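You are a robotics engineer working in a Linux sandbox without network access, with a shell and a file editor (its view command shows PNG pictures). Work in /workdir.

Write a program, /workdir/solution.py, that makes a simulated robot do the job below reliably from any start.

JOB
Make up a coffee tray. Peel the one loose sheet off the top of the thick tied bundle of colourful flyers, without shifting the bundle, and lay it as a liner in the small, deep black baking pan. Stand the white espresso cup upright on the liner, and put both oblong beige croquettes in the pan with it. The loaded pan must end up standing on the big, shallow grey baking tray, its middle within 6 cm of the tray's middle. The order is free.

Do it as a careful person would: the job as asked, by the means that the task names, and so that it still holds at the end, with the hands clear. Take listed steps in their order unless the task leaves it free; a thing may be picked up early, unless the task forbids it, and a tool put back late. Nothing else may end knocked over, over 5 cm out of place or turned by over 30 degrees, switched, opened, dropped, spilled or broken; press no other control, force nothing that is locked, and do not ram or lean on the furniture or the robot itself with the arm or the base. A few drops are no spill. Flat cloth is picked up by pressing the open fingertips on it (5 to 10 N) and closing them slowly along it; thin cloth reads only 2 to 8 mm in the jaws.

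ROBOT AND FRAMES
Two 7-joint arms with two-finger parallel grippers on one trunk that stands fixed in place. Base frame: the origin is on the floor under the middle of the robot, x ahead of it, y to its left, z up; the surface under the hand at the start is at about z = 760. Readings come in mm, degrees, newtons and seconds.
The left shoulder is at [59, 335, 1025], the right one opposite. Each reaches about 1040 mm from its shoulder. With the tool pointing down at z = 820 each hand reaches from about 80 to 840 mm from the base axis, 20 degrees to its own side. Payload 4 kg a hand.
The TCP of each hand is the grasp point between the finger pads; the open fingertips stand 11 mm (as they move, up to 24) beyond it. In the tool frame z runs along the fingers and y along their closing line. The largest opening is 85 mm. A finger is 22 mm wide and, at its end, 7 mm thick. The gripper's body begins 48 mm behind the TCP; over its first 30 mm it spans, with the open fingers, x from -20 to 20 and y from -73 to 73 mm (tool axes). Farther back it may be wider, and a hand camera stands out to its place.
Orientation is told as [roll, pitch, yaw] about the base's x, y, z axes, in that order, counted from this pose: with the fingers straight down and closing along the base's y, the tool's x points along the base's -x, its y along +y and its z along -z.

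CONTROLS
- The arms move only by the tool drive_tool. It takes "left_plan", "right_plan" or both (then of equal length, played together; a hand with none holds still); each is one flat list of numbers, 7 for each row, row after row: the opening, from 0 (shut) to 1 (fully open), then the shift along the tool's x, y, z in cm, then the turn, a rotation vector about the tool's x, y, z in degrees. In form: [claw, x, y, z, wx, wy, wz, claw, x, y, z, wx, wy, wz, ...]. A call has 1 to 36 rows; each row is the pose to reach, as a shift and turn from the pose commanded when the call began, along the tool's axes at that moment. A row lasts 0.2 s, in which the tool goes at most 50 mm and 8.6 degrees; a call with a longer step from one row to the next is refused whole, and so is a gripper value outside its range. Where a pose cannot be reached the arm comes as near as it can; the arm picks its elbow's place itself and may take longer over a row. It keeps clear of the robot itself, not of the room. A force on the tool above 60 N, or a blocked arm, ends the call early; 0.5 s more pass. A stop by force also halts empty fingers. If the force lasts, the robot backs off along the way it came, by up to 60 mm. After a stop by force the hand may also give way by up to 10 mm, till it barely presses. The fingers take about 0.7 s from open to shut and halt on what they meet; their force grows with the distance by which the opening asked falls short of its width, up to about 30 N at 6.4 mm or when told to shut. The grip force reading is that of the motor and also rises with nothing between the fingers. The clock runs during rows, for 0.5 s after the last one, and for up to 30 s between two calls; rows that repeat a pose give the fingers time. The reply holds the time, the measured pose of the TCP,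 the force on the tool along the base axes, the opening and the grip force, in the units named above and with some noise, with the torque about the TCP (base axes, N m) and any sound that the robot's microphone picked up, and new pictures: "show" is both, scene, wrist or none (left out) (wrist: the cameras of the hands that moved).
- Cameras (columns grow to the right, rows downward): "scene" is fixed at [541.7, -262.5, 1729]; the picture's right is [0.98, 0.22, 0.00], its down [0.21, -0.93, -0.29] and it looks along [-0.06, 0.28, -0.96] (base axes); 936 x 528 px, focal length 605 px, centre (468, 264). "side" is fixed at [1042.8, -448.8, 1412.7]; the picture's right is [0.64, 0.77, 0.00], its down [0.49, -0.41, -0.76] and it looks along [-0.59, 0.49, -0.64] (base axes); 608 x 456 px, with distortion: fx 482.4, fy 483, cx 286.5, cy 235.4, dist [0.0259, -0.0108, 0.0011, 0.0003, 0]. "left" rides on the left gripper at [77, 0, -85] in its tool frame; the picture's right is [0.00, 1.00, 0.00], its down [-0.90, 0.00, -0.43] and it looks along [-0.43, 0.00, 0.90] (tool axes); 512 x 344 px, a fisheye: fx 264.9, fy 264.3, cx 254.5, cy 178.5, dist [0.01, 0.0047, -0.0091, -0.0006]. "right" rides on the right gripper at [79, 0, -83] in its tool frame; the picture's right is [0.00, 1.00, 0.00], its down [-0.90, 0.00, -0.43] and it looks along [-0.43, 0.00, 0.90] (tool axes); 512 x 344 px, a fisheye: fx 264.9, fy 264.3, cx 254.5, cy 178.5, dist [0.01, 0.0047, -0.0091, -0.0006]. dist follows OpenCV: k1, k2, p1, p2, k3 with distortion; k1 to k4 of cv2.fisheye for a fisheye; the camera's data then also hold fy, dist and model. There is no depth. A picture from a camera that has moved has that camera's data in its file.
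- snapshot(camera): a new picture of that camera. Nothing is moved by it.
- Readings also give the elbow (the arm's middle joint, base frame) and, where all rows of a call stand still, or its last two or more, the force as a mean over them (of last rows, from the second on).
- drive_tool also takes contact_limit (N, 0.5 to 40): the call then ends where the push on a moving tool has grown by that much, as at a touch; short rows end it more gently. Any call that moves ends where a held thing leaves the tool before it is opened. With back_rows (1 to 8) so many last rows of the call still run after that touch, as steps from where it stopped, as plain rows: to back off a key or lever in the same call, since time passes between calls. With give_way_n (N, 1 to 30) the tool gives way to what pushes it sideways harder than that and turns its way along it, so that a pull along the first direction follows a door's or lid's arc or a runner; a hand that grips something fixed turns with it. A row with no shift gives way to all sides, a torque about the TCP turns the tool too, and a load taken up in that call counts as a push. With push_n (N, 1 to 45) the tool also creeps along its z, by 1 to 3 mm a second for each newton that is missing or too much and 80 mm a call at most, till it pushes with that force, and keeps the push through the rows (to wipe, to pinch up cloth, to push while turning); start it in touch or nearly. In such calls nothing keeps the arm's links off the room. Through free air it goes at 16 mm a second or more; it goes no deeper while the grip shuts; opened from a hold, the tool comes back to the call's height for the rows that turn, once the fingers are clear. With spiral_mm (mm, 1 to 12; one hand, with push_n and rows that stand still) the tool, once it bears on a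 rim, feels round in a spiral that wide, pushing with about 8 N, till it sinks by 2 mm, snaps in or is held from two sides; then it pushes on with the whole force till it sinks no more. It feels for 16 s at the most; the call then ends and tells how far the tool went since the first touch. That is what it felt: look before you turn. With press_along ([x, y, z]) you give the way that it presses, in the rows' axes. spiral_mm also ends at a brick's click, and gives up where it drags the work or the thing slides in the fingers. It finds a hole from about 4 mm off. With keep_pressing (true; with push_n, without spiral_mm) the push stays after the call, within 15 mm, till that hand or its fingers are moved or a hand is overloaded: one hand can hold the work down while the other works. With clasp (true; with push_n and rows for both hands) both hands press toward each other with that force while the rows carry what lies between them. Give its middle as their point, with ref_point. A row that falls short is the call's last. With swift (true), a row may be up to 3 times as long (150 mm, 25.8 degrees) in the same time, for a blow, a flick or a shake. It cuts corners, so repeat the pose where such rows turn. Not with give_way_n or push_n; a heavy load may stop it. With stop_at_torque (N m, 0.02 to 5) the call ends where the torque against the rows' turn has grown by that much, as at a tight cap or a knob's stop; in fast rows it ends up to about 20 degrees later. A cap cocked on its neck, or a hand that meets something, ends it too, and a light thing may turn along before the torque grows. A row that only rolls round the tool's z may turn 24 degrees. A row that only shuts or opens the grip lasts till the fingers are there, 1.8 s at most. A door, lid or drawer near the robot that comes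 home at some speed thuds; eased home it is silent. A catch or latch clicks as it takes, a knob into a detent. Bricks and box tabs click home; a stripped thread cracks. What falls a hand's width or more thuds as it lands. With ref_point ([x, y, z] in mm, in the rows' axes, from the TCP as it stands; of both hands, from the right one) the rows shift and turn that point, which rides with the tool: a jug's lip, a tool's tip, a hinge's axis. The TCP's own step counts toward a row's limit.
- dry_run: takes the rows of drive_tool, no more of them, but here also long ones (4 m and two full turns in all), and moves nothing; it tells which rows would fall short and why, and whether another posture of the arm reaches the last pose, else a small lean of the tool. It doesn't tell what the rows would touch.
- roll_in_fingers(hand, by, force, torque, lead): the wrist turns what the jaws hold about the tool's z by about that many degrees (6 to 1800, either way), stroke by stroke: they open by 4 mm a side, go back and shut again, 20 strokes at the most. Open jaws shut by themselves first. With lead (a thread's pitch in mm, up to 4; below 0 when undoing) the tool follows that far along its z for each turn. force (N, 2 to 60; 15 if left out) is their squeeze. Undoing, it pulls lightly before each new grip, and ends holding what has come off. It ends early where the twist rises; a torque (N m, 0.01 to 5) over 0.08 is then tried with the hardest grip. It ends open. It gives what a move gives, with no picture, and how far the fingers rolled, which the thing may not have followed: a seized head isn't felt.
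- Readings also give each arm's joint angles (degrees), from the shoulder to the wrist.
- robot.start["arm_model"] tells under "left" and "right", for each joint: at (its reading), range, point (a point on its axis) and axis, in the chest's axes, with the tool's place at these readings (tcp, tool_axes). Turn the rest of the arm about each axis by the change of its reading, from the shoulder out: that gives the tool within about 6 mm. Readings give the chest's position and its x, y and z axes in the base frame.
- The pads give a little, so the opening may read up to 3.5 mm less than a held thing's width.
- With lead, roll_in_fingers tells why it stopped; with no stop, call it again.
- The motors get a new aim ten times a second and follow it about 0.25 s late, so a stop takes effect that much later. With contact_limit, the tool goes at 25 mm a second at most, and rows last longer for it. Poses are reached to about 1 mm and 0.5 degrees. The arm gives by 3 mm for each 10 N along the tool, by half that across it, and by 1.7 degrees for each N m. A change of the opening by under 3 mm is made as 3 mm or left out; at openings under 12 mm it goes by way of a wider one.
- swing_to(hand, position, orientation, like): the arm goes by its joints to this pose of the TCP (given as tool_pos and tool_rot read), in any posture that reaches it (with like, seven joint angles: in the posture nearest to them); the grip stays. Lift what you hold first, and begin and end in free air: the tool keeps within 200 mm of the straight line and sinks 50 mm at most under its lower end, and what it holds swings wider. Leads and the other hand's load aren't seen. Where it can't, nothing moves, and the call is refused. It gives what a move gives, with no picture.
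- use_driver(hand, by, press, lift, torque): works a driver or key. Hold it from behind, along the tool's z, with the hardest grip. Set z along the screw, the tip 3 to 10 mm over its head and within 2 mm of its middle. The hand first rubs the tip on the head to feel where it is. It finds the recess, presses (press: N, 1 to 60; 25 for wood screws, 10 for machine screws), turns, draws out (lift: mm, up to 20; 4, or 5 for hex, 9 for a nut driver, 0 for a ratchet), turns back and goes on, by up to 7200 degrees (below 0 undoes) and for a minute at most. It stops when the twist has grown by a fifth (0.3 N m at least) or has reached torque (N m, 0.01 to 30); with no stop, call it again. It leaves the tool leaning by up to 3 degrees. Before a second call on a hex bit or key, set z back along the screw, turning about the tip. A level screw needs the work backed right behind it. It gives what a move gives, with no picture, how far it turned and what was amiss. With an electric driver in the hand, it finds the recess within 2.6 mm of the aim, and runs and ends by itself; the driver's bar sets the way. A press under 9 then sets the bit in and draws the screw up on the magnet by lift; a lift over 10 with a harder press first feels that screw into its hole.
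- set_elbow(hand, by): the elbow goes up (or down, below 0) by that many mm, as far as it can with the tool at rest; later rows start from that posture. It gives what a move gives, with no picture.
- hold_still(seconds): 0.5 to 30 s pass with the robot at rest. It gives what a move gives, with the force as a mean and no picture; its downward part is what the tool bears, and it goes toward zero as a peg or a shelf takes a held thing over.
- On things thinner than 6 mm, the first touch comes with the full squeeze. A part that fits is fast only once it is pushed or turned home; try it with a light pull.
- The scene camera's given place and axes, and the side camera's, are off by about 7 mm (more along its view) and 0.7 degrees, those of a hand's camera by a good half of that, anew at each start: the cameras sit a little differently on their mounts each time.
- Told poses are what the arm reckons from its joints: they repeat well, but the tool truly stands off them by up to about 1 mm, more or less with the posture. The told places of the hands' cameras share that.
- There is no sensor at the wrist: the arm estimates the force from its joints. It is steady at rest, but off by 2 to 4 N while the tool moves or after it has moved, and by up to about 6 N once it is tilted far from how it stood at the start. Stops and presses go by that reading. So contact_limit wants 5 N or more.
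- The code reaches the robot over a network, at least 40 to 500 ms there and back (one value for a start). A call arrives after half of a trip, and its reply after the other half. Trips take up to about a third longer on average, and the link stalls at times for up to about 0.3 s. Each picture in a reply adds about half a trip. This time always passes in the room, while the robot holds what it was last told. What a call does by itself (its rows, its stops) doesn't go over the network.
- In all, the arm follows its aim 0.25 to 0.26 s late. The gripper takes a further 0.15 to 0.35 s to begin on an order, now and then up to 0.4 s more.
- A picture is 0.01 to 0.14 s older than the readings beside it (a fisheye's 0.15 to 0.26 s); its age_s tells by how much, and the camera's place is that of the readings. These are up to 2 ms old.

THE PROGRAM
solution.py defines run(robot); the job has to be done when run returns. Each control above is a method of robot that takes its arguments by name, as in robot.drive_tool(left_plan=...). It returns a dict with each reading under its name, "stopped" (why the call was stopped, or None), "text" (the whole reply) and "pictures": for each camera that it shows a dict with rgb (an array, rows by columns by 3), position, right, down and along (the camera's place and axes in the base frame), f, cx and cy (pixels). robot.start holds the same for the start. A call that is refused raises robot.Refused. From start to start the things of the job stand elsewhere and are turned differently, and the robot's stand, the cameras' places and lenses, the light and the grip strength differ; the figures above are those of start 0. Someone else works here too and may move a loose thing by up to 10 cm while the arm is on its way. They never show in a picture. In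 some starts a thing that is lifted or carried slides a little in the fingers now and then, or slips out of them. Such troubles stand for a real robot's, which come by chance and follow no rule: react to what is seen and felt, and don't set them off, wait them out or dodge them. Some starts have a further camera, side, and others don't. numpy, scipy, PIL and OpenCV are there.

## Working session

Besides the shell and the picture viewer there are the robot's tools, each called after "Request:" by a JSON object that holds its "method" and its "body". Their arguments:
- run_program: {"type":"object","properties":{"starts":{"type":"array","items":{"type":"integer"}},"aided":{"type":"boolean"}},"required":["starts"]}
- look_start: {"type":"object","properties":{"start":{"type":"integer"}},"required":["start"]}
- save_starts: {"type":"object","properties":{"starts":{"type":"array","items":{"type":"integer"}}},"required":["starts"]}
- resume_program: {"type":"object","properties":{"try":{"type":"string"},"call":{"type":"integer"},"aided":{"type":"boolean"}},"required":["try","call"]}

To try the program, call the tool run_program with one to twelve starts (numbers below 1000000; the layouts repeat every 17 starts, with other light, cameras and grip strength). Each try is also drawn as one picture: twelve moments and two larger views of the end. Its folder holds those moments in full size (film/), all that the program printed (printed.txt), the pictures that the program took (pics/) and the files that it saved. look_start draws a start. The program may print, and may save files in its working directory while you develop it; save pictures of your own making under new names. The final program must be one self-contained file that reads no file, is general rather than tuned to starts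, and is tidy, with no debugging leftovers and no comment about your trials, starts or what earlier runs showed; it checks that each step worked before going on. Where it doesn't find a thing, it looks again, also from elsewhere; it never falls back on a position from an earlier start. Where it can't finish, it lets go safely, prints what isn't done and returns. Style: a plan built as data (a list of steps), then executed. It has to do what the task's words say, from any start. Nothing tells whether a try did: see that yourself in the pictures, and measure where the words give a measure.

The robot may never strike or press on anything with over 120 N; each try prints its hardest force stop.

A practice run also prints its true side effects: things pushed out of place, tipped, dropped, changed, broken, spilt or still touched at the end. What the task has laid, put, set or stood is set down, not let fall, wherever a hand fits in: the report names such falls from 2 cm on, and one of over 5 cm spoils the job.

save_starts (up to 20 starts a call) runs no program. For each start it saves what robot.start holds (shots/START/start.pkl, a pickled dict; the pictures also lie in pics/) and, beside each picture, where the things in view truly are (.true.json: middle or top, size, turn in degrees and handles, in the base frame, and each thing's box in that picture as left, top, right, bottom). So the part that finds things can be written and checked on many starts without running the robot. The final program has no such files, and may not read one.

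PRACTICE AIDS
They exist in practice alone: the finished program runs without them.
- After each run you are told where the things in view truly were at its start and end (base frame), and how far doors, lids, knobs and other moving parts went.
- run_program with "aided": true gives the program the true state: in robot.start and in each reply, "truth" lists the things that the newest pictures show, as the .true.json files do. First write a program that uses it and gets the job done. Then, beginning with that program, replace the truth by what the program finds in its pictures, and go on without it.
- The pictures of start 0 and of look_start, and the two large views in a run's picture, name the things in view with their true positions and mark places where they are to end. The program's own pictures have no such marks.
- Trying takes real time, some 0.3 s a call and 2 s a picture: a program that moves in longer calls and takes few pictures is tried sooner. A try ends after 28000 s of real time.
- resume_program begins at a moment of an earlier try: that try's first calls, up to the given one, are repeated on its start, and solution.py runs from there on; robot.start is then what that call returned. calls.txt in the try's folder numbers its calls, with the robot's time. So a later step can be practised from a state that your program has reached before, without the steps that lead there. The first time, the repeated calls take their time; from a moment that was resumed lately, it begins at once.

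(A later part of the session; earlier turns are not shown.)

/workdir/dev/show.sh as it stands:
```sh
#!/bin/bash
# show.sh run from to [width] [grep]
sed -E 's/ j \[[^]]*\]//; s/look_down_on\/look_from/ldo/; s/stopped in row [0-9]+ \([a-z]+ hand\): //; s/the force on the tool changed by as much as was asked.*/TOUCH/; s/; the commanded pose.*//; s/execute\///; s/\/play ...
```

```bash
cd /workdir; cat src/30_arm.py src/40_plan.py src/45_scene.py
```

```text
# ---------------------------------------------------------------- arms

class Arm:
    def __init__(self, robot, name, readings):
        self.robot, self.name, self.readings = robot, name, readings
        self.side = 1 if name == "left" else -1
        model = robot.start["arm_model"][name]
        self.shoulder = np.add(robot.start["chest position"], model["point"][1])
        self.opening = FULL_OPENING
        self.yaw = 0.0
        self.camera_error = np.zeros(6)
        self.rest = np.array([400, 470 * self.side, 1050, 230 * self.side, 0, 0], float)

    @property
    def pose(self):
        spin = Rotation.from_euler("xyz", self.readings[self.name + "_tool_rot"], degrees=True)
        fingers = spin.apply([0, 0, -1])
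        lean = np.degrees(np.arctan2(norm(fingers[:2]), -fingers[2])) * unit(heading(fingers))
        level = Rotation.from_rotvec([-lean[1], lean[0], 0], degrees=True) * spin
        yaw = self.yaw + wrap(heading(level.apply([1, 0, 0])) - self.yaw)
        return np.array([*self.readings[self.name + "_tool_pos"], yaw, *lean])

    @property
    def width(self):
        return self.readings[self.name + "_grip_width"]

    @property
    def squeeze(self):
        return self.readings[self.name + "_gripper_force"]

    @property
    def holds(self):
        return self.squeeze > 1.2 and self.width > self.opening + 0.6

    def middle_yaw(self, xy):
        """The yaw at which the last joint stands in the middle of its range."""
        return heading(xy - self.shoulder[:2]) + 180 * self.side

    def unwrapped(self, yaw, xy):
        middle = self.middle_yaw(xy)
        return middle + wrap(yaw - middle)

    def wrist(self, poses):
        return poses[..., :3] - WRIST_TO_TCP * axes(poses)[..., 2] - self.shoulder

    def posture(self, poses, swivel=0):
        """Joint angles with the elbow straight up; the wrist's also for an elbow swivelled aside."""
        wrist = self.wrist(poses)
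        span = norm(wrist)
        elbow = np.arccos(np.clip((span ** 2 - UPPER_ARM ** 2 - FOREARM ** 2)
                                  / (2 * UPPER_ARM * FOREARM), -1, 1))
        upper = (np.arctan2(norm(wrist[..., :2]), wrist[..., 2])
                 - np.arctan2(FOREARM * np.sin(elbow), UPPER_ARM + FOREARM * np.cos(elbow)))
        swing = np.radians(heading(wrist))
        forearm = (Rotation.from_rotvec(swivel * wrist / span[..., None], degrees=True)
                   * Rotation.from_euler("ZY", np.stack([swing, upper + elbow], -1)))
        rest = forearm.inv().as_matrix() @ axes(poses) * [-1, -1, 1]
        joints = [-self.side * swing, upper, 0 * swing, elbow,
                  self.side * np.arctan2(rest[..., 1, 2], rest[..., 0, 2]),
                  np.arccos(np.clip(rest[..., 2, 2], -1, 1)),
                  self.side * np.arctan2(rest[..., 2, 1], -rest[..., 2, 0])]
        return np.degrees(np.stack(joints, -1))

    def reaches(self, poses):
        span = norm(self.wrist(poses))
        twist = np.abs(poses[..., 3] - self.middle_yaw(poses[..., :2]))
        wrist_free = False
        for swivel in (0, -25, 25, -50, 50):
            joints = self.posture(poses, swivel)
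            wrist_free |= (joints[..., 5] < 104) & (np.abs(joints[..., 6]) < 150)
        return (span < REACH) & (span > 300) & (twist < 145) & wrist_free

    def _order(self, control, **arguments):
        try:
            reply = control(**arguments)
        except self.robot.Refused as refusal:
            raise Setback(f"{self.name} arm: {refusal}") from refusal
        self.readings.update(reply)
        return reply

    def play(self, poses, openings, **options):
        here = self.pose
        tool = axes(here)
        shifts = (poses[:, :3] - here[:3]) @ tool / 10
        turns = Rotation.from_matrix(tool.T @ axes(poses)).as_rotvec(degrees=True)
        plan = np.column_stack([np.clip(openings / FULL_OPENING, 0, 1), shifts, turns]).round(5)
        reply = self._order(self.robot.drive_tool, **{self.name + "_plan": plan.ravel().tolist()},
                            show="none", **options)
        self.opening, self.yaw = openings[-1], (here[3] + poses[-1, 3]) / 2
        self.yaw = self.pose[3]
        return reply["stopped"]

    def _follow(self, waypoints, opening, speed, **options):
        """Go smoothly through the waypoints; tell why the arm stopped early, if it did."""
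        corners = [self.pose, *waypoints]
        fine = np.concatenate([np.linspace(a, b, 30) for a, b in zip(corners, corners[1:])])
        spins = Rotation.from_matrix(axes(fine))
        rows = np.maximum(norm(np.diff(fine[:, :3], axis=0)) / (0.2 * speed),
                          np.degrees((spins[:-1].inv() * spins[1:]).magnitude()) / min(7.5, speed / 22))
        rows = np.concatenate([[0], np.cumsum(rows + 1e-9)])
        count = int(np.ceil(rows[-1])) + 2
        pace = np.minimum(3, np.minimum(np.arange(count) + 1, count - np.arange(count)))
        share = np.cumsum(pace) / pace.sum()
        poses = np.column_stack([np.interp(share * rows[-1], rows, column) for column in fine.T])
        openings = self.opening + share * (0 if opening is None else opening - self.opening)
        for part in np.array_split(np.arange(count), -(-count // 36)):
            stopped = self.play(poses[part], openings[part], **options)
            if stopped:
                return stopped
            miss = self.pose - poses[part[-1]]
            if norm(miss[:3]) > 8 or norm(miss[3:]) > 4:
                return "the hand fell short of its pose"
        return None

    def go(self, *waypoints, opening=None, speed=200, **options):
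        stopped = self._follow(waypoints, opening, speed, **options)
        if stopped:
            raise Setback(f"{self.name} arm: {stopped}")

    def feel_to(self, pose, force=6, speed=20):
        """Creep toward a pose; tell whether something was touched on the way."""
        stopped = self._follow([pose], None, speed, contact_limit=force)
        if stopped and "force" not in stopped:
            raise Setback(f"{self.name} arm: {stopped}")
        return bool(stopped)

    def touch_down(self, pose):
        """Creep toward a pose until a touch repeats, and tell how far above the pose the hand is."""
        for _ in range(4):
            before = self.pose[2]
            if not self.feel_to(pose, force=7) or before - self.pose[2] < 7 or self.pose[2] - pose[2] < 16:
                break
            self.go(raised(self.pose, 4), speed=40)
        return self.pose[2] - pose[2]

    def grip(self, *openings, **options):
        """Move only the fingers, through these openings."""
        return self.play(np.tile(self.pose, (len(openings), 1)), np.array(openings, float), **options)

    def swing(self, pose):
        """Go by the joints, into the posture that the planning counts on."""
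        spin = Rotation.from_matrix(axes(pose) @ DOWN).as_euler("xyz", degrees=True)
        self._order(self.robot.swing_to, hand=self.name, position=pose[:3].tolist(),
                    orientation=spin.tolist(), like=self.posture(pose).tolist())
        self.yaw = pose[3]

    def rise(self):
        """Go up to the travelling height, drawing the hand in where the reach is short."""
        goal = self.aloft(self.pose)
        if self.pose[2] < TRAVEL_HEIGHT - 5 and self._follow([goal], None, 200):
            self.go(goal)

    def aloft(self, pose):
        pose = raised(pose, max(0, TRAVEL_HEIGHT - pose[2]))
        excess = max(0, norm(self.wrist(pose)) - REACH)
        pose[:2] -= 1.2 * excess * unit(heading(pose[:2] - self.shoulder[:2]))
        return pose

    def travel(self, pose, opening=None):
        """Bring the empty hand to a pose, passing above everything on the table."""
        if np.abs(self.pose - pose).max() < 3 and opening in (None, self.opening):
            return
        near = norm(self.pose[:2] - pose[:2]) < 40 and norm(self.pose[3:] - pose[3:]) < 20
        if not near:
            self.rise()
            if self._follow([self.aloft(pose)], opening, 200):
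                self.swing(self.aloft(pose))
        if norm(self.pose[:3] - pose[:3]) > 3 or opening not in (None, self.opening):
            self.go(pose, opening=opening)

    def look(self):
        self.grip(self.opening)
        picture = self.robot.snapshot(camera=self.name)["pictures"][self.name]
        return View(picture, self)

    def look_from(self, camera, yaw, lean=(0, 0)):
        self.travel(pose_with(camera, CAMERA_ON_TOOL, yaw, lean), FULL_OPENING)
        return self.look()

    def look_down_on(self, xy, height, turn=0.0):
        """A picture from as nearly above a spot as the reach allows."""
        outward = heading(xy - self.shoulder[:2])
        from_beyond = [(-20, 17), (-60, 9), (-100, 0)]
        for back, lean in [*product(range(20, 400, 20), (25, 35, 45)), *from_beyond]:
            camera = [*(xy - back * unit(outward)), TABLE + height]
            view = (outward + 180 * self.side + turn, lean * unit(outward + turn / 2))
            if self.reaches(pose_with(camera, CAMERA_ON_TOOL, *view)):
                return self.look_from(camera, *view)
        raise Setback(f"the {self.name} camera cannot get above {xy.round()}")


# ---------------------------------------------------------------- choosing grasps

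class Obstacles(NamedTuple):
    """The things of the job as upright blocks, and the roughly known clutter around them."""
    blocks: list
    clutter: Clutter

    def clearance(self, points):
        """The least distance of each set of points from the blocks."""
        least = np.full(points.shape[:-2], 100.0)
        for thing, size in self.blocks:
            aside = thing.outside(points[..., :2], size)
            if size in (TRAY, PAN):
                aside = np.abs(aside + METAL / 2) - METAL / 2
            above = points[..., 2] - thing.z - size.height
            apart = np.hypot(np.maximum(aside, 0), np.maximum(above, 0))
            least = np.minimum(least, (apart + np.minimum(np.maximum(aside, above), 0)).min(-1))
        return least

    def cost(self, points):
        cluttered = np.maximum(12 - self.clutter.distance(points), 0)
        return crowding(self.clearance(points)) + 0.4 * cluttered.max(-1) + 6 * cluttered.mean(-1)


def crowding(clearance):
    return 1.0 * np.maximum(14 - clearance, 0) + 12.0 * np.maximum(4 - clearance, 0)


def gripper_points(opening):
    """Points on the fingers, their links, the gripper's body and the camera, in the tool's frame."""
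    half, tip = opening / 2, finger_length(opening)
    profile = [(11, half, 0), (11, half + 8, 0), (11, half + 8, 10), (11, half + 8, 20),
               (11, half + 8, 30), (13, half + 16, 38), (13, half + 29, 45), (13, half + 32, 52),
               (19, half + 5, 42), (19, half + 12, 48), (14, half / 2 + 49, 70), (14, 68, 92),
               (38, 20, 90), (38, 38, 120), (46, 46, 170)]
    points = [(x * sx, y * sy, tip - back) for x, y, back in profile for sx in (-1, 0, 1) for sy in (-1, 1)]
    points += product((60, 82, 104), (-24, 0, 24), (-66, -105))
    points += product((-75, -55), (-30, 30), (-85, -125))
    return np.array(points, float)


class Grasp(NamedTuple):
    arm: Arm
    pose: np.ndarray
    opening: float
    held_yaw: float     # the thing's heading once the fingers have closed on it
    cost: float


class Spots(NamedTuple):
    """Where a thing may be set down: rows of middles, headings and costs, on one floor."""
    xy: np.ndarray
    yaw: np.ndarray
    cost: np.ndarray
    z: float


class Transfer(NamedTuple):
    grasp: Grasp
    start: Thing
    goal: Thing
    turn: float

    def path(self, lift):
        share = np.linspace(0, 1, 13)
        middles = self.start.xy + share[:, None] * (self.goal.xy - self.start.xy)
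        return raised(carried(self.grasp.pose, self.start.xy, middles, share * self.turn), lift)

    @property
    def release(self):
        return self.path(self.goal.z - self.start.z)[-1]

    def starting_at(self, thing, symmetry):
        """The same transfer, for a thing that lies a little differently."""
        turn = wrap(thing.yaw - self.start.yaw, symmetry)
        grasp = self.grasp._replace(pose=carried(self.grasp.pose, self.start.xy, thing.xy, turn),
                                    held_yaw=self.grasp.held_yaw + turn)
        return Transfer(grasp, replace(thing, yaw=self.start.yaw + turn), self.goal, self.turn - turn)


def both_ways(arm, xy, yaw):
    return [arm.unwrapped(yaw + flip, xy) for flip in (0, 180)]


def pan_grasps(arm, pan):
    """One finger inside a wall and one outside, at the wall's middle."""
    for wall, pitch in product((0, 90, 180, 270), (0, -10, 10, -20, 20)):
        lever = PAN[wall // 90 % 2] / 2 - METAL / 2
        xy = pan.xy + lever * unit(pan.yaw + wall)
        for yaw in both_ways(arm, xy, pan.yaw + wall + 90):
            pose = tips_at(xy, pan.z + 14 + abs(pitch) / 10, yaw, pitch * unit(yaw))
            pose[:2] += 13 * np.tan(np.radians(pitch)) * unit(yaw)
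            yield Grasp(arm, pose, 32, pan.yaw, abs(pitch) * 0.7 + lever / 3)


def cup_grasps(arm, cup):
    """Across the body, beside the handle, leaning only about the closing line."""
    for skew, pitch in product(range(-45, 46, 15), range(-32, 33, 4)):
        for yaw in both_ways(arm, cup.xy, cup.yaw + skew):
            on_tool = [0, 0, finger_length(CUP.width) - 14]
            pose = pose_with([*cup.xy, cup.z + 30], on_tool, yaw, pitch * unit(yaw))
            yield Grasp(arm, pose, CUP.width + 20, cup.yaw, abs(pitch) * 0.5 + abs(skew) * 0.06)


def croquette_grasps(arm, croquette):
    """Across the middle, with the fingertips as low as the surface allows."""
    middle = CROQUETTE.height / 2
    for skew, pitch, roll in product((0, -15, 15), range(-40, 41, 5), (0, -6, 6, -12, 12)):
        opening = CROQUETTE.width + 13 + abs(skew) * 0.4
        sideways = np.clip(0.2 * pitch, -6, 6)
        droop = ((11 - abs(sideways)) * np.sin(np.radians(abs(pitch)))
                 + (opening / 2 + 8) * np.sin(np.radians(abs(roll))))
        depth = (middle - 2.5 - droop) / np.cos(np.radians(np.hypot(pitch, roll)))
        if depth < 3.5:
            continue
        cost = abs(pitch) * 0.3 + abs(roll) * 0.8 + abs(skew) * 0.5 + 1.5 * max(0, 7 - depth)
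        for yaw in both_ways(arm, croquette.xy, croquette.yaw + skew):
            on_tool = [sideways, 0, finger_length(CROQUETTE.width) - depth]
            pose = pose_with([*croquette.xy, croquette.z + middle], on_tool, yaw, turned([pitch, roll], yaw))
            yield Grasp(arm, pose, opening, croquette.yaw + skew, cost)


def spots_on_tray(tray):
    """The pan's long side is to point away from the robot, as the liner is trailed in that way."""
    yaw = tray.yaw + np.arange(0, 360, 90)
    room = (np.array(TRAY[:2] * 2) - PAN.length) / 2 - 22
    xy = tray.xy - np.minimum(room, 20)[:, None] * unit(wrap(yaw, 180))
    return Spots(xy, yaw, 2 * np.abs(wrap(yaw - 10, 180)), TABLE + METAL)


def spots_in_pan(pan, wishes, footprint, obstacles):
    """Spots near the wished ones, dearer where the thing's footprint comes close to something."""
    yaws = np.arange(0, 360, 15)
    offsets = np.array(list(product(range(-60, 61, 10), range(-50, 51, 10))), float)
    astray = norm(offsets[:, None] - np.array(wishes)).min(1)
    xy = np.repeat(pan.world(offsets), len(yaws), 0)
    yaw = np.tile(pan.yaw + yaws, len(offsets))
    points = at_height(xy[:, None] + turned(footprint, yaw[:, None]), pan.z + 15)
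    room = np.minimum(obstacles.clearance(points), -METAL - pan.outside(points[..., :2], PAN).max(1))
    cost = np.repeat(0.4 * astray, len(yaws)) + crowding(room)
    best = np.concatenate([rows[np.argsort(cost[rows])[:8]] for rows in np.arange(len(xy)).reshape(-1, len(yaws)).T])
    return Spots(xy[best], yaw[best], cost[best], pan.z + METAL)


def best_transfer(thing, grasps, spots, obstacles, release_opening):
    """The cheapest pair of a grasp and a spot between which the arm can carry the thing level."""
    ranked = []
    for grasp in grasps:
        if grasp.arm.reaches(np.array([grasp.pose, raised(grasp.pose, HOVER)])).all():
            cost = (grasp.cost + obstacles.cost(placed(gripper_points(grasp.opening), grasp.pose))
                    + 0.02 * norm(thing.xy - grasp.arm.shoulder[:2]))
            ranked.append(grasp._replace(cost=cost))
    fingers = gripper_points(release_opening)
    best, lowest = None, np.inf
    for grasp in sorted(ranked, key=lambda g: g.cost):
        if grasp.cost + spots.cost.min() >= lowest:
            break
        arm = grasp.arm
        turns = arm.unwrapped(grasp.pose[3] + spots.yaw - grasp.held_yaw, spots.xy) - grasp.pose[3]
        poses = raised(carried(grasp.pose, thing.xy, spots.xy, turns), spots.z - thing.z)
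        usable = np.flatnonzero(arm.reaches(poses) & arm.reaches(raised(poses, HOVER)))
        if not len(usable):
            continue
        costs = (grasp.cost + spots.cost[usable] + 0.04 * np.abs(turns[usable])
                 + crowding(obstacles.clearance(placed(fingers, poses[usable]))))
        for k, cost in sorted(zip(usable, costs), key=lambda pair: pair[1])[:8]:
            transfer = Transfer(grasp, thing, Thing(spots.xy[k], spots.yaw[k], spots.z), turns[k])
            if cost < lowest and arm.reaches(transfer.path(HOVER)).all():
                best, lowest = transfer, cost
    if best is None:
        raise Setback("no grasp is within reach")
    return best


def carrying_height(transfer, footprint, obstacles, room):
    """The least lift at which hand and load pass above everything on their way with this much room."""
    grasp, start = transfer.grasp, transfer.start
    load = at_height(start.xy + turned(footprint, grasp.held_yaw), start.z)
    points = np.vstack([(load - grasp.pose[:3]) @ axes(grasp.pose), gripper_points(grasp.opening)])
    for lift in np.arange(30, HOVER, 3):
        swept = placed(points, transfer.path(lift)).reshape(-1, 3)
        if obstacles.clearance(swept) > room and (obstacles.clutter.distance(swept) < 1).mean() < 0.01:
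            return lift
    return HOVER


def filled(size, spacing):
    """Points that cover a thing's footprint."""
    edge = outline(size, spacing)[0]
    return np.vstack([edge * scale for scale in np.arange(1, 0, -2 * spacing / size.width)])


PAN_FOOTPRINT = filled(PAN, 14)
CROQUETTE_FOOTPRINT = filled(CROQUETTE, 8)
CUP_FOOTPRINT = np.vstack([filled(CUP, 9), list(product(np.linspace(30, HANDLE_REACH, 5), (-5, 5)))])



# ---------------------------------------------------------------- handling the sheet

# A stage is where the fingertips are along a track, their height above it, and their lean.
REACHING_UNDER = [(-25, 60, 62), (-18, -6, 62), (BITE, -6, 62)]
CLOSING = [(BITE, height, 62) for height in np.linspace(-5, 1, 6)]
PEELING = [(BITE + 15, 55, 50), (BITE + 70, 215, 45)]
# The free end is drawn in over the far rim, so that its edge never stubs against the floor.
TRAILING = [(85, 262, 45), (85, 190, 45), (40, 178, 45), (0, 154, 45), (-35, 120, 45),
            (-55, 95, 45), (-85, 95, 45), (-78, 50, 40), (-68, 33, 35)]
LEAVING = [(-108, 93, 35)]
SHEET_OPENING = 36.0


class Track(NamedTuple):
    """An upright plane in which the fingers move, lean and close."""
    xy: np.ndarray
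    z: float
    way: float
    yaw: float

    def poses(self, stages):
        way = unit(self.way)
        return np.array([tips_at(self.xy + along * way, self.z + height, self.yaw, lean * way)
                         for along, height, lean in stages])


class Lining(NamedTuple):
    arm: Arm
    slide: float        # how far the sheet has still to be slid over the edge
    take: Track         # from the end of the sheet, once it has been slid
    lay: Track          # from the middle of the pan


def best_lining(arms, sheet, bundle, pan, obstacles):
    """The hand, the end of the sheet and the way into the pan that leave the most room."""
    slides = np.arange(-80.0, BUNDLE.length)
    options = []
    for arm, inward, along, flip in product(arms, (sheet.yaw, sheet.yaw + 180),
                                            (pan.yaw, pan.yaw + 180), (90, -90)):
        ends = sheet.xy - (SHEET.length / 2 + slides[:, None]) * unit(inward)
        k = np.argmax(bundle.outside(ends, BUNDLE) >= OVERHANG)
        take = Track(ends[k], TABLE + BUNDLE.height, inward, arm.unwrapped(inward + flip, ends[k]))
        lay = Track(pan.xy, pan.z + METAL, along, take.yaw + wrap(along - inward))
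        hand = placed(gripper_points(SHEET_OPENING), take.poses(REACHING_UNDER))
        poses = np.vstack([take.poses(REACHING_UNDER + PEELING), lay.poses(TRAILING + LEAVING)])
        if arm.reaches(poses).all() and obstacles.clearance(hand).min() > 0:
            cost = obstacles.cost(hand).max() + 0.2 * abs(slides[k]) + 0.05 * norm(take.xy - arm.shoulder[:2])
            options.append((cost, Lining(arm, slides[k], take, lay)))
    if not options:
        raise Setback("neither end of the sheet is within reach")
    return min(options, key=lambda option: option[0])[1]


# ---------------------------------------------------------------- what is known of the table

def sure(thing, name):
    if thing is None:
        raise Setback(f"the {name} is not to be seen")
    return thing


def clearest(things, name):
    return sure(max(things, key=lambda thing: thing.score, default=None), name)


def has_moved(before, after, shape):
    return norm(after.xy - before.xy) > 12 or abs(wrap(after.yaw - before.yaw, shape.symmetry)) > 20


class Scene:
    """Where the things of the job were last seen, and what that says of the job."""

    def __init__(self):
        self.tray = self.pan = self.bundle = self.sheet = self.cup = self.clutter = None
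        self.croquettes = []
        self.lined = False
        # What has slipped out and fallen into its place does not count as set down there.
        self.pan_is_set = self.cup_is_set = False
        self.croquette_spots = []

    def in_pan(self, thing):
        return self.pan.outside(thing.xy, PAN) < -METAL

    def grounded(self, thing):
        """The thing at the height of what it stands on."""
        floors = int(self.tray.outside(thing.xy, TRAY) < 0) + int(self.in_pan(thing))
        return replace(thing, z=TABLE + METAL * floors)

    def note_pan(self, pan, turn=None):
        """The pan has a new place, and what lies in it has gone along."""
        if self.pan is not None:
            turn = wrap(pan.yaw - self.pan.yaw, 180) if turn is None else turn
            self.sheet, self.cup, *self.croquettes = (
                replace(thing, xy=pan.xy + turned(thing.xy - self.pan.xy, turn), yaw=thing.yaw + turn)
                if thing is not None and self.in_pan(thing) else thing
                for thing in (self.sheet, self.cup, *self.croquettes))
        on_tray = self.tray.outside(pan.xy, TRAY) < 0
        self.pan = replace(pan, yaw=wrap(pan.yaw, 180), z=TABLE + METAL * on_tray)

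    def note_sheet(self, sheet):
        self.sheet = sheet
        ends = self.pan.local(sheet.world(np.array([[-SHEET.length / 2, 0], [SHEET.length / 2, 0]])))
        self.lined = bool((np.abs(ends) < [PAN.length / 2 + 18, 42]).all())

    def read_table(self, views, croquette_score):
        """Find everything afresh, in pictures that cover the table."""
        self.tray = clearest(find(views, TRAY_SHAPE), "tray")
        if self.pan is None:
            self.note_pan(clearest(find(views, PAN_SHAPE._replace(least_score=0.5)), "pan"))
        else:
            self.note_pan(sure(follow(views, PAN_SHAPE, self.pan, window=WORKSPACE), "pan"))
        self.bundle = clearest(find(views, BUNDLE_SHAPE._replace(least_score=0.5)), "bundle")
        self.cup = self.grounded(clearest(find(views, CUP_SHAPE), "cup"))
        self.croquettes = [self.grounded(croquette) for croquette in find(views, CROQUETTE_SHAPE, count=20)
                           if self.in_pan(croquette) or croquette.score > croquette_score][:2]
        if len(self.croquettes) < 2:
            raise Setback("a croquette is not to be seen")
        if not self.lined:
            sheets = find(views, SHEET_SHAPE, around(self.bundle.xy, 180), TABLE + BUNDLE.height)
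            self.note_sheet(clearest(sheets or map(self.grounded, find(views, SHEET_SHAPE)), "loose sheet"))
        self.clutter = Clutter(views, [*self.bodies(), (self.sheet, SHEET)])

    def read_pan(self, views):
        """Make sure of the tray, the pan and all that is thought to be in it, in pictures from nearby."""
        self.tray = sure(follow(views, TRAY_SHAPE, self.tray), "tray")
        self.note_pan(sure(follow(views, PAN_SHAPE, self.pan), "pan"))
        if self.in_pan(self.sheet) and not self.lined:
            self.note_sheet(sure(follow(views, SHEET_SHAPE, self.grounded(self.sheet)), "sheet in the pan"))
        if self.in_pan(self.cup):
            self.cup = self.grounded(sure(follow(views, CUP_SHAPE, self.cup), "upright cup in the pan"))
        seen = find(views, CROQUETTE_SHAPE, around(self.pan.xy, 110), self.pan.z + METAL, count=10)
        self.croquettes = [*filter(self.in_pan, seen), *filterfalse(self.in_pan, self.croquettes)][:2]
        if len(self.croquettes) < 2:
            raise Setback("a croquette is not to be seen in the pan")

    def bodies(self):
        handle = Size(HANDLE_REACH - CUP.corner, 12, CUP.height, 3)
        return [(self.tray, TRAY), (self.pan, PAN), (self.bundle, BUNDLE), (self.cup, CUP),
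                (replace(self.cup, xy=self.cup.world([HANDLE_REACH - handle.length / 2, 0])), handle),
                *((croquette, CROQUETTE) for croquette in self.croquettes)]

    def obstacles(self, but=None):
        bodies = self.bodies()
        if but is self.cup:
            del bodies[4]
        return Obstacles([body for body in bodies if body[0] is not but], self.clutter)

    def croquettes_left(self):
        inside = sorted(filter(self.in_pan, self.croquettes),
                        key=lambda croquette: min((norm(croquette.xy - spot) for spot in self.croquette_spots), default=0))
        return [*inside[len(self.croquette_spots):], *filterfalse(self.in_pan, self.croquettes)]

    def pan_is_on_tray(self):
        rim = self.tray.outside(self.pan.world(PAN_FOOTPRINT), TRAY).max()
        return self.pan_is_set and norm(self.pan.xy - self.tray.xy) < 48 and rim < -METAL

    def liner_is_in_pan(self):
        return self.lined

    def cup_is_on_liner(self):
        return self.cup_is_set and self.in_pan(self.cup) and self.sheet.outside(self.cup.xy, SHEET) < -18

    def one_croquette_is_in_pan(self):
        return len(self.croquettes_left()) < 2

    def both_croquettes_are_in_pan(self):
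        return not self.croquettes_left()
```

```bash
cd /workdir; cat dev/tail.py; cat dev/inject.sh; ls runs/029_start70; cat runs/029_start70/printed.txt; dev/show.sh 029_start70 0 400 220 | grep -n "CUP\|INJ\|survey\|let_go" | head -120
```

```text
# DEV: logging and recording
import pickle as _pickle, sys as _sys, traceback as _tb, time as _time
_LOG = open('log.txt', 'w')
import builtins as _b
def _log(*a): _b.print(*a, file=_LOG, flush=True)
_OWN = ('baking tray', 'baking pan', 'tied bundle of flyers', 'coupon flyer', 'espresso cup', 'croquette')
def _where():
    names = [f.name for f in _tb.extract_stack() if not f.name.startswith(('_', '<')) and f.filename == _where.__code__.co_filename]
    return '/'.join(n for n in names if n not in ('run', 'call'))
class _Spy:
    def __init__(s, robot):
        s.r = robot; s.start = robot.start; s.Refused = robot.Refused; s.n = 0; s.rec = []; s.last = robot.start; s.known = []
    def __getattr__(s, name):
        def call(**kw):
            try:
                rep = getattr(s.r, name)(**kw)
            except s.r.Refused as e:
                _log('REFUSED', name, e); raise
            s.n += 1
            if name == 'snapshot':
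                h = kw['camera']; p = rep['pictures'][h]; p['truth'] = rep.get('truth')
                meta = {k: v for k, v in p.items() if k != 'rgb'}
                meta.update(n=s.n, hand=h, where=_where(), **{k: s.last.get(h + '_' + k) for k in ('tool_pos', 'tool_rot', 'grip_width')})
                s.rec.append(meta); _pickle.dump((s.start['left_tool_pos'], s.rec), open('rec.pkl', 'wb'))
                new = []
                for t in p['truth'] or []:
                    key = (t['name'], t['centre'], t.get('yaw'), t.get('tilt'))
                    if t['name'] in _OWN and key not in s.known:
                        s.known.append(key); new.append(key + ((t['own_corners'], t['lies_open']) if 'own_corners' in t else ()))
                _log(s.n, 'PIC', h, _where(), *new)
            elif name != 'dry_run':
                s.last = rep
                h = kw.get('hand') or ('left' if 'left_plan' in kw else 'right')
                r = lambda k: rep[h + '_' + k]
                extra = [l for l in rep['text'].split('\n') if l and not l.startswith(('left_', 'right_', 'chest', 'time', 'right j', 'left j', 'stopped'))]
                _log(s.n, rep['time'], h[0].upper(), _where(), np.round(r('tool_pos')).astype(int).tolist(), np.round(r('tool_rot')).astype(int).tolist(),
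                     'F', r('ft_force'), 'w', r('grip_width'), r('gripper_force'), 'j', np.round(r('joint angles')).astype(int).tolist(), (rep['stopped'] or '')[:100], extra or '')
            return rep
        return call
def _name(shape):
    return next(n for n, s in globals().items() if n.endswith('_SHAPE') and s.edges is shape.edges)[:-6].lower()
def _txt(t): return 'None' if t is None else f'[{t.xy[0]:.0f},{t.xy[1]:.0f} y{t.yaw:.0f} s{t.score:.2f}]'
_depth = [0]
def _logged(f, label):
    def _g(views, shape, *a, **k):
        _depth[0] += 1; out = f(views, shape, *a, **k); _depth[0] -= 1
        if not _depth[0]: _log('   ', label, _name(shape), *([_txt(t) for t in out[:3]] if isinstance(out, list) else [_txt(a[0]), '->', _txt(out)]))
        return out
    return _g
find, follow = _logged(find, 'find'), _logged(follow, 'follow')
_print = print
def print(*a): _print(*a); _log('PRINT', *a)
_run = run
def run(robot):
    try:
        _run(_Spy(robot))
    except Exception:
        _log(_tb.format_exc()); print(_tb.format_exc()[-600:])
    _log('cpu', _time.process_time())
#!/bin/bash
cd /workdir; cat src/*.py dev/tail.py > solution.py; sed "s|DROPSPEC|$1|" dev/inject.py >> solution.py; python3 -m py_compile solution.py && wc -l solution.py
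calls.txt
film
film.png
log.txt
pics
printed.txt
rec.pkl
solution.py
stand the cup on the liner: left arm: injected drop
stand the cup on the liner: left arm: injected drop
stand the cup on the liner: left arm: injected drop
stand the cup on the liner: left arm: injected drop
3:5 PIC left survey/look_from/look ('coupon flyer', [500.0, -220.0, 816.0], None, None, [[456.0, -325.0, 816.0], [565.0, -314.0, 816.0], [544.0, -115.0, 816.0], [435.0, -126.0, 816.0]], 1.0) ('baking pan', [486.0, 315.0, 7
4:8 PIC left survey/look_from/look
5:11 PIC left survey/look_from/look
6:15 PIC right survey/look_from/look
7:18 PIC right survey/look_from/look
8:21 PIC right survey/look_from/look
66:77 171.9 L CUP/move/approach/travel/drive_tool [535, 80, 935] [0, 20, 68] F [-2.4, 1.3, 2.0] w 85.2 0.0  
67:78 173.1 L CUP/move/approach/travel/go/drive_tool [533, 81, 902] [0, 20, 67] F [-3.3, 0.2, 2.1] w 85.2 0.0  
68:80 PIC left CUP/move/approach/look
70:81 175.5 L CUP/move/approach/travel/go/drive_tool [535, 82, 846] [0, 20, 68] F [-3.0, 0.2, 2.0] w 73.2 0.0  
71:83 PIC left CUP/move/approach/look
73:84 180.1 L CUP/move/pick/feel_to/drive_tool [534, 82, 796] [0, 20, 68] F [-2.9, -1.0, 2.2] w 73.2 0.0  
74:85 182.0 L CUP/move/pick/grip/drive_tool [534, 81, 796] [0, 20, 68] F [-2.5, -0.2, 1.4] w 52.1 21.6  
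75:INJECT CUP/move/go 11 19
76:86 185.3 L CUP/move/go/drive_tool [728, 58, 874] [0, 20, 127] F [-3.6, 0.5, 0.7] w 61.1 0.0  
77:87 187.1 L CUP/move/go/drive_tool [728, 57, 874] [0, 20, 126] F [-3.1, -0.6, 0.9] w 0.0 16.5  
79:88 188.4 L let_go/grip/drive_tool [728, 57, 874] [0, 20, 126] F [-3.5, -0.1, 1.3] w 13.9 0.0  
80:89 189.8 L let_go/rise/drive_tool [728, 58, 936] [0, 20, 126] F [-2.3, -0.6, 0.0] w 13.9 0.1  
81:92 PIC left survey/look_from/look ('coupon flyer', [765.0, 46.0, 770.0], None, None, [[671.0, 101.0, 781.0], [671.0, -9.0, 781.0], [865.0, -9.0, 768.0], [865.0, 101.0, 768.0]], 1.0) ('espresso cup', [698.0, 65.0, 793.0],
82:95 PIC left survey/look_from/look
83:98 PIC left survey/look_from/look
84:102 PIC right survey/look_from/look
85:105 PIC right survey/look_from/look
86:108 PIC right survey/look_from/look
92:110 235.8 L CUP/move/approach/travel/drive_tool [703, 48, 933] [0, 20, 162] F [-2.6, 0.6, 0.0] w 85.2 0.0  
93:111 237.0 L CUP/move/approach/travel/go/drive_tool [705, 48, 909] [0, 20, 162] F [-2.2, -0.1, 2.1] w 85.2 0.0  
94:113 PIC left CUP/move/approach/look
96:114 239.9 L CUP/move/approach/travel/go/drive_tool [703, 48, 853] [0, 20, 161] F [-2.0, 1.1, 1.0] w 72.5 0.1  
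97:116 PIC left CUP/move/approach/look
99:117 244.7 L CUP/move/pick/feel_to/drive_tool [703, 49, 803] [0, 20, 161] F [-2.1, 0.6, 1.2] w 72.5 0.0  
100:118 246.5 L CUP/move/pick/grip/drive_tool [703, 49, 804] [0, 20, 161] F [-2.7, 1.0, 0.6] w 52.7 21.8  
101:INJECT CUP/move/go 5 9
102:119 248.8 L CUP/move/go/drive_tool [799, 48, 874] [0, 20, 164] F [-3.1, 0.5, -2.4] w 62.0 0.1  
103:120 250.4 L CUP/move/go/drive_tool [798, 47, 874] [0, 20, 164] F [-1.7, 1.3, -1.5] w 0.0 18.1  
105:121 251.8 L let_go/grip/drive_tool [798, 47, 875] [0, 20, 164] F [-1.7, 1.3, -1.6] w 13.9 0.0  
106:122 253.1 L let_go/rise/drive_tool [798, 48, 935] [0, 20, 164] F [-3.2, -0.6, -2.6] w 13.9 0.0  
107:125 PIC left survey/look_from/look ('espresso cup', [762.0, 57.0, 793.0], 115.0, 0)
108:128 PIC left survey/look_from/look
109:131 PIC left survey/look_from/look
110:135 PIC right survey/look_from/look
111:138 PIC right survey/look_from/look
112:141 PIC right survey/look_from/look
118:143 299.8 L CUP/move/approach/travel/drive_tool [766, 41, 936] [0, 20, 116] F [-3.1, -0.2, 0.7] w 85.2 0.1  
119:144 301.0 L CUP/move/approach/travel/go/drive_tool [770, 42, 908] [0, 20, 116] F [-2.7, 0.1, 2.5] w 85.2 0.1  
120:146 PIC left CUP/move/approach/look
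122:147 303.6 L CUP/move/approach/travel/go/drive_tool [768, 42, 853] [0, 20, 115] F [-3.1, 0.4, 2.1] w 72.8 0.3  
123:149 PIC left CUP/move/approach/look
125:150 308.1 L CUP/move/pick/feel_to/drive_tool [768, 43, 803] [0, 20, 115] F [-2.2, -1.2, 1.2] w 72.8 0.0  
126:151 310.2 L CUP/move/pick/grip/drive_tool [769, 43, 803] [0, 20, 115] F [-0.9, -0.3, 2.0] w 52.1 21.8  
127:INJECT CUP/move/go 3 11
128:152 312.0 L CUP/move/go/drive_tool [783, 44, 861] [0, 20, 128] F [-2.8, 1.6, 1.1] w 61.1 0.1  
129:153 313.7 L CUP/move/go/drive_tool [783, 44, 860] [0, 20, 128] F [-2.7, -1.0, 2.2] w 0.0 18.0  
131:154 315.1 L let_go/grip/drive_tool [783, 44, 860] [0, 20, 128] F [-2.8, -1.1, 2.2] w 13.9 0.1  
132:155 316.4 L let_go/rise/drive_tool [782, 44, 936] [0, 20, 128] F [-4.1, 0.1, 0.3] w 13.9 0.2  
133:158 PIC left survey/look_from/look ('espresso cup', [766.0, 50.0, 793.0], 121.0, 0)
134:161 PIC left survey/look_from/look
135:164 PIC left survey/look_from/look
136:168 PIC right survey/look_from/look
137:171 PIC right survey/look_from/look
138:174 PIC right survey/look_from/look
144:176 363.7 L CUP/move/approach/travel/drive_tool [773, 37, 932] [0, 20, 122] F [-4.1, -0.1, 2.3] w 85.2 0.2  
145:177 364.9 L CUP/move/approach/travel/go/drive_tool [776, 35, 908] [0, 20, 122] F [-1.8, -0.1, 1.5] w 85.2 0.0  
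146:179 PIC left CUP/move/approach/look
148:180 367.3 L CUP/move/approach/travel/go/drive_tool [774, 37, 853] [0, 20, 122] F [-3.0, 0.2, 2.0] w 73.2 0.2  
149:182 PIC left CUP/move/approach/look
151:183 372.0 L CUP/move/pick/feel_to/drive_tool [773, 36, 804] [0, 20, 121] F [-2.9, -0.5, 0.7] w 73.2 0.1  
152:184 373.9 L CUP/move/pick/grip/drive_tool [774, 36, 805] [0, 20, 121] F [-0.7, -0.6, 1.4] w 52.1 21.6  
153:INJECT CUP/move/go 4 9
154:185 376.0 L CUP/move/go/drive_tool [799, 45, 853] [0, 20, 144] F [-3.0, -0.4, 0.9] w 61.1 0.0  
155:186 377.8 L CUP/move/go/drive_tool [799, 45, 853] [0, 20, 144] F [-1.5, -1.1, 0.6] w 0.0 15.6  
157:187 379.1 L let_go/grip/drive_tool [799, 45, 853] [0, 20, 144] F [-1.5, -1.1, 0.6] w 13.9 0.0  
158:188 380.7 L let_go/rise/drive_tool [796, 47, 935] [0, 20, 144] F [-2.3, 0.5, -0.2] w 13.9 0.0  
159:191 PIC left survey/look_from/look ('coupon flyer', [765.0, 45.0, 771.0], None, None, [[671.0, 101.0, 791.0], [671.0, -9.0, 790.0], [865.0, -10.0, 768.0], [865.0, 100.0, 768.0]], 0.98) ('espresso cup', [783.0, 52.0, 793.
160:194 PIC left survey/look_from/look
161:197 PIC left survey/look_from/look
162:201 PIC right survey/look_from/look
163:204 PIC right survey/look_from/look
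164:207 PIC right survey/look_from/look
170:209 426.3 L CUP/move/approach/travel/drive_tool [796, 39, 937] [0, 20, 148] F [-3.4, 1.9, 1.2] w 85.2 0.0  
171:210 427.4 L CUP/move/approach/travel/go/drive_tool [796, 39, 907] [0, 20, 148] F [-3.3, 0.2, 1.6] w 85.2 0.1  
172:212 PIC left CUP/move/approach/look
174:213 429.8 L CUP/move/approach/travel/go/drive_tool [794, 39, 853] [0, 20, 147] F [-2.0, -1.0, 1.8] w 73.2 0.1  
175:215 PIC left CUP/move/approach/look
177:216 434.4 L CUP/move/pick/feel_to/drive_tool [794, 39, 803] [0, 20, 148] F [-2.8, 0.5, 1.9] w 73.2 0.1  
178:217 436.5 L CUP/move/pick/grip/drive_tool [793, 40, 803] [0, 20, 148] F [-1.8, -1.0, -0.5] w 53.3 21.5  
179:218 438.0 L CUP/move/go/drive_tool [807, 48, 854] [0, 20, 150] F [-3.3, -0.3, -1.5] w 53.3 21.4  
180:219 441.9 L CUP/move/set_down/touch_down/feel_to/drive_tool [806, 47, 804] [0, 20, 150] F [-2.7, -1.7, -1.1] w 53.3 22.0 TOUCH
181:220 443.2 L CUP/move/set_down/grip/drive_tool [806, 47, 804] [0, 20, 150] F [-3.4, 0.3, 1.4] w 67.3 0.1  
182:221 445.3 L CUP/move/set_down/go/drive_tool [806, 48, 909] [0, 20, 150] F [-4.5, 1.5, -1.9] w 67.3 0.0  
183:225 PIC left CUP/inspect/close/look ('espresso cup', [796.0, 59.0, 793.0], 133.0, 0)
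184:228 PIC left CUP/inspect/close/look
```

```bash
cd /workdir; for d in runs/02[4-8]_*; do if [ -s $d/printed.txt ]; then echo "== $d"; cut -c1-220 $d/printed.txt; fi; done; cat dev/inject.py
```

```text
== runs/025_start47
put the pan on the tray: the pan does not stay in place
put the pan on the tray: the pan does not stay in place
put the pan on the tray: the pan does not stay in place
put the pan on the tray: the pan does not stay in place
not done: put the pan on the tray
not done: lay the loose sheet in the pan
not done: stand the cup on the liner
not done: put the first croquette in the pan
not done: put the second croquette in the pan
== runs/026_start47
stand the cup on the liner: left arm: stopped in row 12 (left hand): the held thing left the tool; the commanded pose is now the measured one
== runs/026_start55
stand the cup on the liner: right arm: stopped in row 7 (right hand): the held thing left the tool; the commanded pose is now the measured one
== runs/027_start47
put the pan on the tray: the left camera cannot get above [410. 241.]
== runs/027_start61
put the pan on the tray: left arm: stopped in row 5 (left hand): the held thing left the tool; the commanded pose is now the measured one
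== runs/028_start43
[('baking pan', [735.0, 111.0, 784.0], 87.0, 0, [170.0, 200.0, 40.0]), ('espresso cup', [724.0, 107.0, 827.0], 147.0, 18, [91.0, 53.0, 50.0])] 

# DEV: fault injection, opens the fingers during a carry
_DROPS = dict(DROPSPEC)
_rng = np.random.default_rng()
class _Faulty(_Spy):
    def drive_tool(s, **kw):
        w = _where(); call = _Spy.__getattr__(s, 'drive_tool')
        step = next((k for k in _DROPS if w.replace('/drive_tool', '').endswith(k)), None)
        key = 'left_plan' if 'left_plan' in kw else 'right_plan'
        plan = np.array(kw[key]).reshape(-1, 7); h = key[:-5]
        if step and _DROPS[step] > 0 and len(plan) > 8 and s.last[h + '_gripper_force'] > 1.2:
            _DROPS[step] -= 1
            k = int(_rng.integers(3, len(plan) - 2)); shut = plan[0, 0]
            plan = plan[:k + 3].copy(); plan[k:, 0] = (s.last[h + '_grip_width'] + 9) / 85
            _log('INJECT', step, k, len(kw[key]) // 7)
            call(**{**kw, key: plan.ravel().tolist()})
            rep = dict(call(**{key: [shut, 0, 0, 0, 0, 0, 0] * 2, 'show': 'none'})); rep['stopped'] = 'injected drop'
            return rep
        return call(**kw)
_Spy0 = _Spy
def run(robot):
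    try:
        _run(_Faulty(robot))
    except Exception:
        _log(_tb.format_exc()); print(_tb.format_exc()[-600:])
PLAN[:] = [step._replace(tries=9) for step in PLAN]
```

```bash
cd /workdir; dev/show.sh 027_start47 0 400 330 | grep "CUP\|INJ\|let_go\|espresso\|PRINT" | head -60; cat runs/027_start47/calls.txt | tail -5
```

```text
5 PIC left survey/look_from/look ('coupon flyer', [400.0, -220.0, 816.0], None, None, [[356.0, -325.0, 816.0], [465.0, -314.0, 816.0], [444.0, -115.0, 816.0], [335.0, -126.0, 816.0]], 1.0) ('baking pan', [410.0, 240.0, 780.0], 0.0, 0) ('espresso cup', [426.0, 4.0, 785.0], 103.0, 0) ('croquette', [627.0, -140.0, 771.0], -101.0, 2
PRINT put the pan on the tray: the left camera cannot get above [410. 241.]
30 77.5 L let_go/grip [493, 240, 838] [0, 0, 89] F [0.1, -0.5, 1.5] w 46.3 0.1  
31 79.2 L let_go/rise [493, 239, 936] [0, 0, 89] F [0.6, 0.8, -1.9] w 46.3 0.1  
106 243.3 L CUP/move/approach/travel [429, -15, 934] [0, -4, 57] F [-0.4, 0.3, 0.8] w 85.3 0.1  
107 244.6 L CUP/move/approach/travel/go [430, -15, 902] [0, -4, 57] F [-1.0, 0.5, 2.1] w 85.3 0.1  
109 PIC left CUP/move/approach/look
110 247.4 L CUP/move/approach/travel/go [430, -15, 846] [0, -4, 58] F [0.2, -0.5, 2.5] w 73.3 0.1  
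112 PIC left CUP/move/approach/look
113 252.4 L CUP/move/pick/feel_to [429, -15, 796] [0, -4, 58] F [0.0, 0.9, 0.7] w 73.3 0.1  
114 254.4 L CUP/move/pick/grip [429, -15, 796] [0, -4, 58] F [-0.2, 0.8, 0.6] w 52.8 20.2  
115 258.4 L CUP/move/go [705, 48, 856] [0, -4, 15] F [-1.2, -0.5, -0.2] w 52.5 19.3  
116 262.5 L CUP/move/set_down/touch_down/feel_to [706, 47, 805] [0, -4, 15] F [1.2, 0.2, 0.3] w 52.5 19.2 TOUCH
117 264.0 L CUP/move/set_down/grip [705, 47, 804] [0, -4, 15] F [0.3, 0.4, 0.1] w 67.1 0.1  
118 266.0 L CUP/move/set_down/go [706, 48, 909] [0, -4, 15] F [0.0, 0.6, -1.1] w 67.1 0.0  
122 PIC left CUP/inspect/close/look ('espresso cup', [714.0, 64.0, 793.0], 65.0, 0)
125 PIC left CUP/inspect/close/look
163 349.0 s snapshot
164 352.2 s drive_tool
165 353.0 s drive_tool
166 353.2 s snapshot
167 358.3 s drive_tool
```

```bash
cd /workdir; dev/show.sh 026_start43 0 400 260 2>/dev/null | grep "CUP\|PRINT" | head -40; ls runs | grep start43; for r in 025_start43 024_start43; do [ -d runs/$r ] && dev/show.sh $r 0 400 260 | grep "CUP\|PRINT" | head -24; done; grep -l "held thing left" runs/*/log.txt
```

```text
025_start43
028_start43
77 187.4 L CUP/move/approach/travel [460, 51, 934] [0, 4, 88] F [1.2, 0.5, 0.0] w 84.8 0.0  
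78 188.7 L CUP/move/approach/travel/go [460, 53, 902] [0, 4, 88] F [1.5, 1.7, -0.2] w 84.8 0.2  
80 PIC left CUP/move/approach/look
81 191.9 L CUP/move/approach/travel/go [458, 51, 846] [0, 4, 88] F [-0.7, 0.7, -0.6] w 72.8 0.1  
83 PIC left CUP/move/approach/look
84 197.0 L CUP/move/pick/feel_to [458, 51, 796] [0, 4, 88] F [0.2, -0.6, 0.5] w 72.8 0.0  
85 199.2 L CUP/move/pick/grip [459, 51, 796] [0, 4, 89] F [0.0, 0.8, 0.9] w 52.0 21.3  
86 203.2 L CUP/move/go [734, 102, 867] [0, 4, 147] F [0.8, 0.9, -0.6] w 52.4 21.6  
87 206.6 L CUP/move/set_down/touch_down/feel_to [735, 102, 832] [0, 4, 147] F [1.4, -1.1, 0.5] w 52.4 22.1 TOUCH
88 207.9 L CUP/move/set_down/touch_down/go [734, 102, 836] [0, 4, 147] F [1.1, -0.4, -0.8] w 52.4 21.8  
89 209.4 L CUP/move/set_down/touch_down/feel_to [735, 102, 832] [0, 4, 147] F [-0.6, -0.4, -1.2] w 52.4 21.4 TOUCH
90 210.9 L CUP/move/set_down/grip [735, 102, 832] [0, 4, 147] F [-0.8, -0.3, -1.6] w 66.8 0.1  
91 212.8 L CUP/move/set_down/go [735, 104, 908] [0, 4, 147] F [1.3, 0.5, -0.4] w 66.8 0.1  
95 PIC left CUP/inspect/close/look ('coupon flyer', [732.0, 111.0, 771.0], None, None, [[641.0, 170.0, 791.0], [635.0, 60.0, 791.0], [829.0, 51.0, 768.0], [834.0, 161.0, 768.0]], 1.0) ('baking pan', [735.0, 111.0, 784.0], 87.0, 0) ('espresso cup', [731.0, 103.
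98 PIC left CUP/inspect/close/look
runs/004_start1/log.txt
runs/004_start8/log.txt
runs/005_start1/log.txt
runs/007_start13/log.txt
runs/009_start1/log.txt
runs/011_start4/log.txt
runs/012_start8/log.txt
runs/016_start15/log.txt
runs/019_start39/log.txt
runs/026_start47/log.txt
runs/026_start55/log.txt
runs/027_start61/log.txt
runs/029_start69/log.txt
runs/029_start71/log.txt
runs/029_start73/log.txt
```

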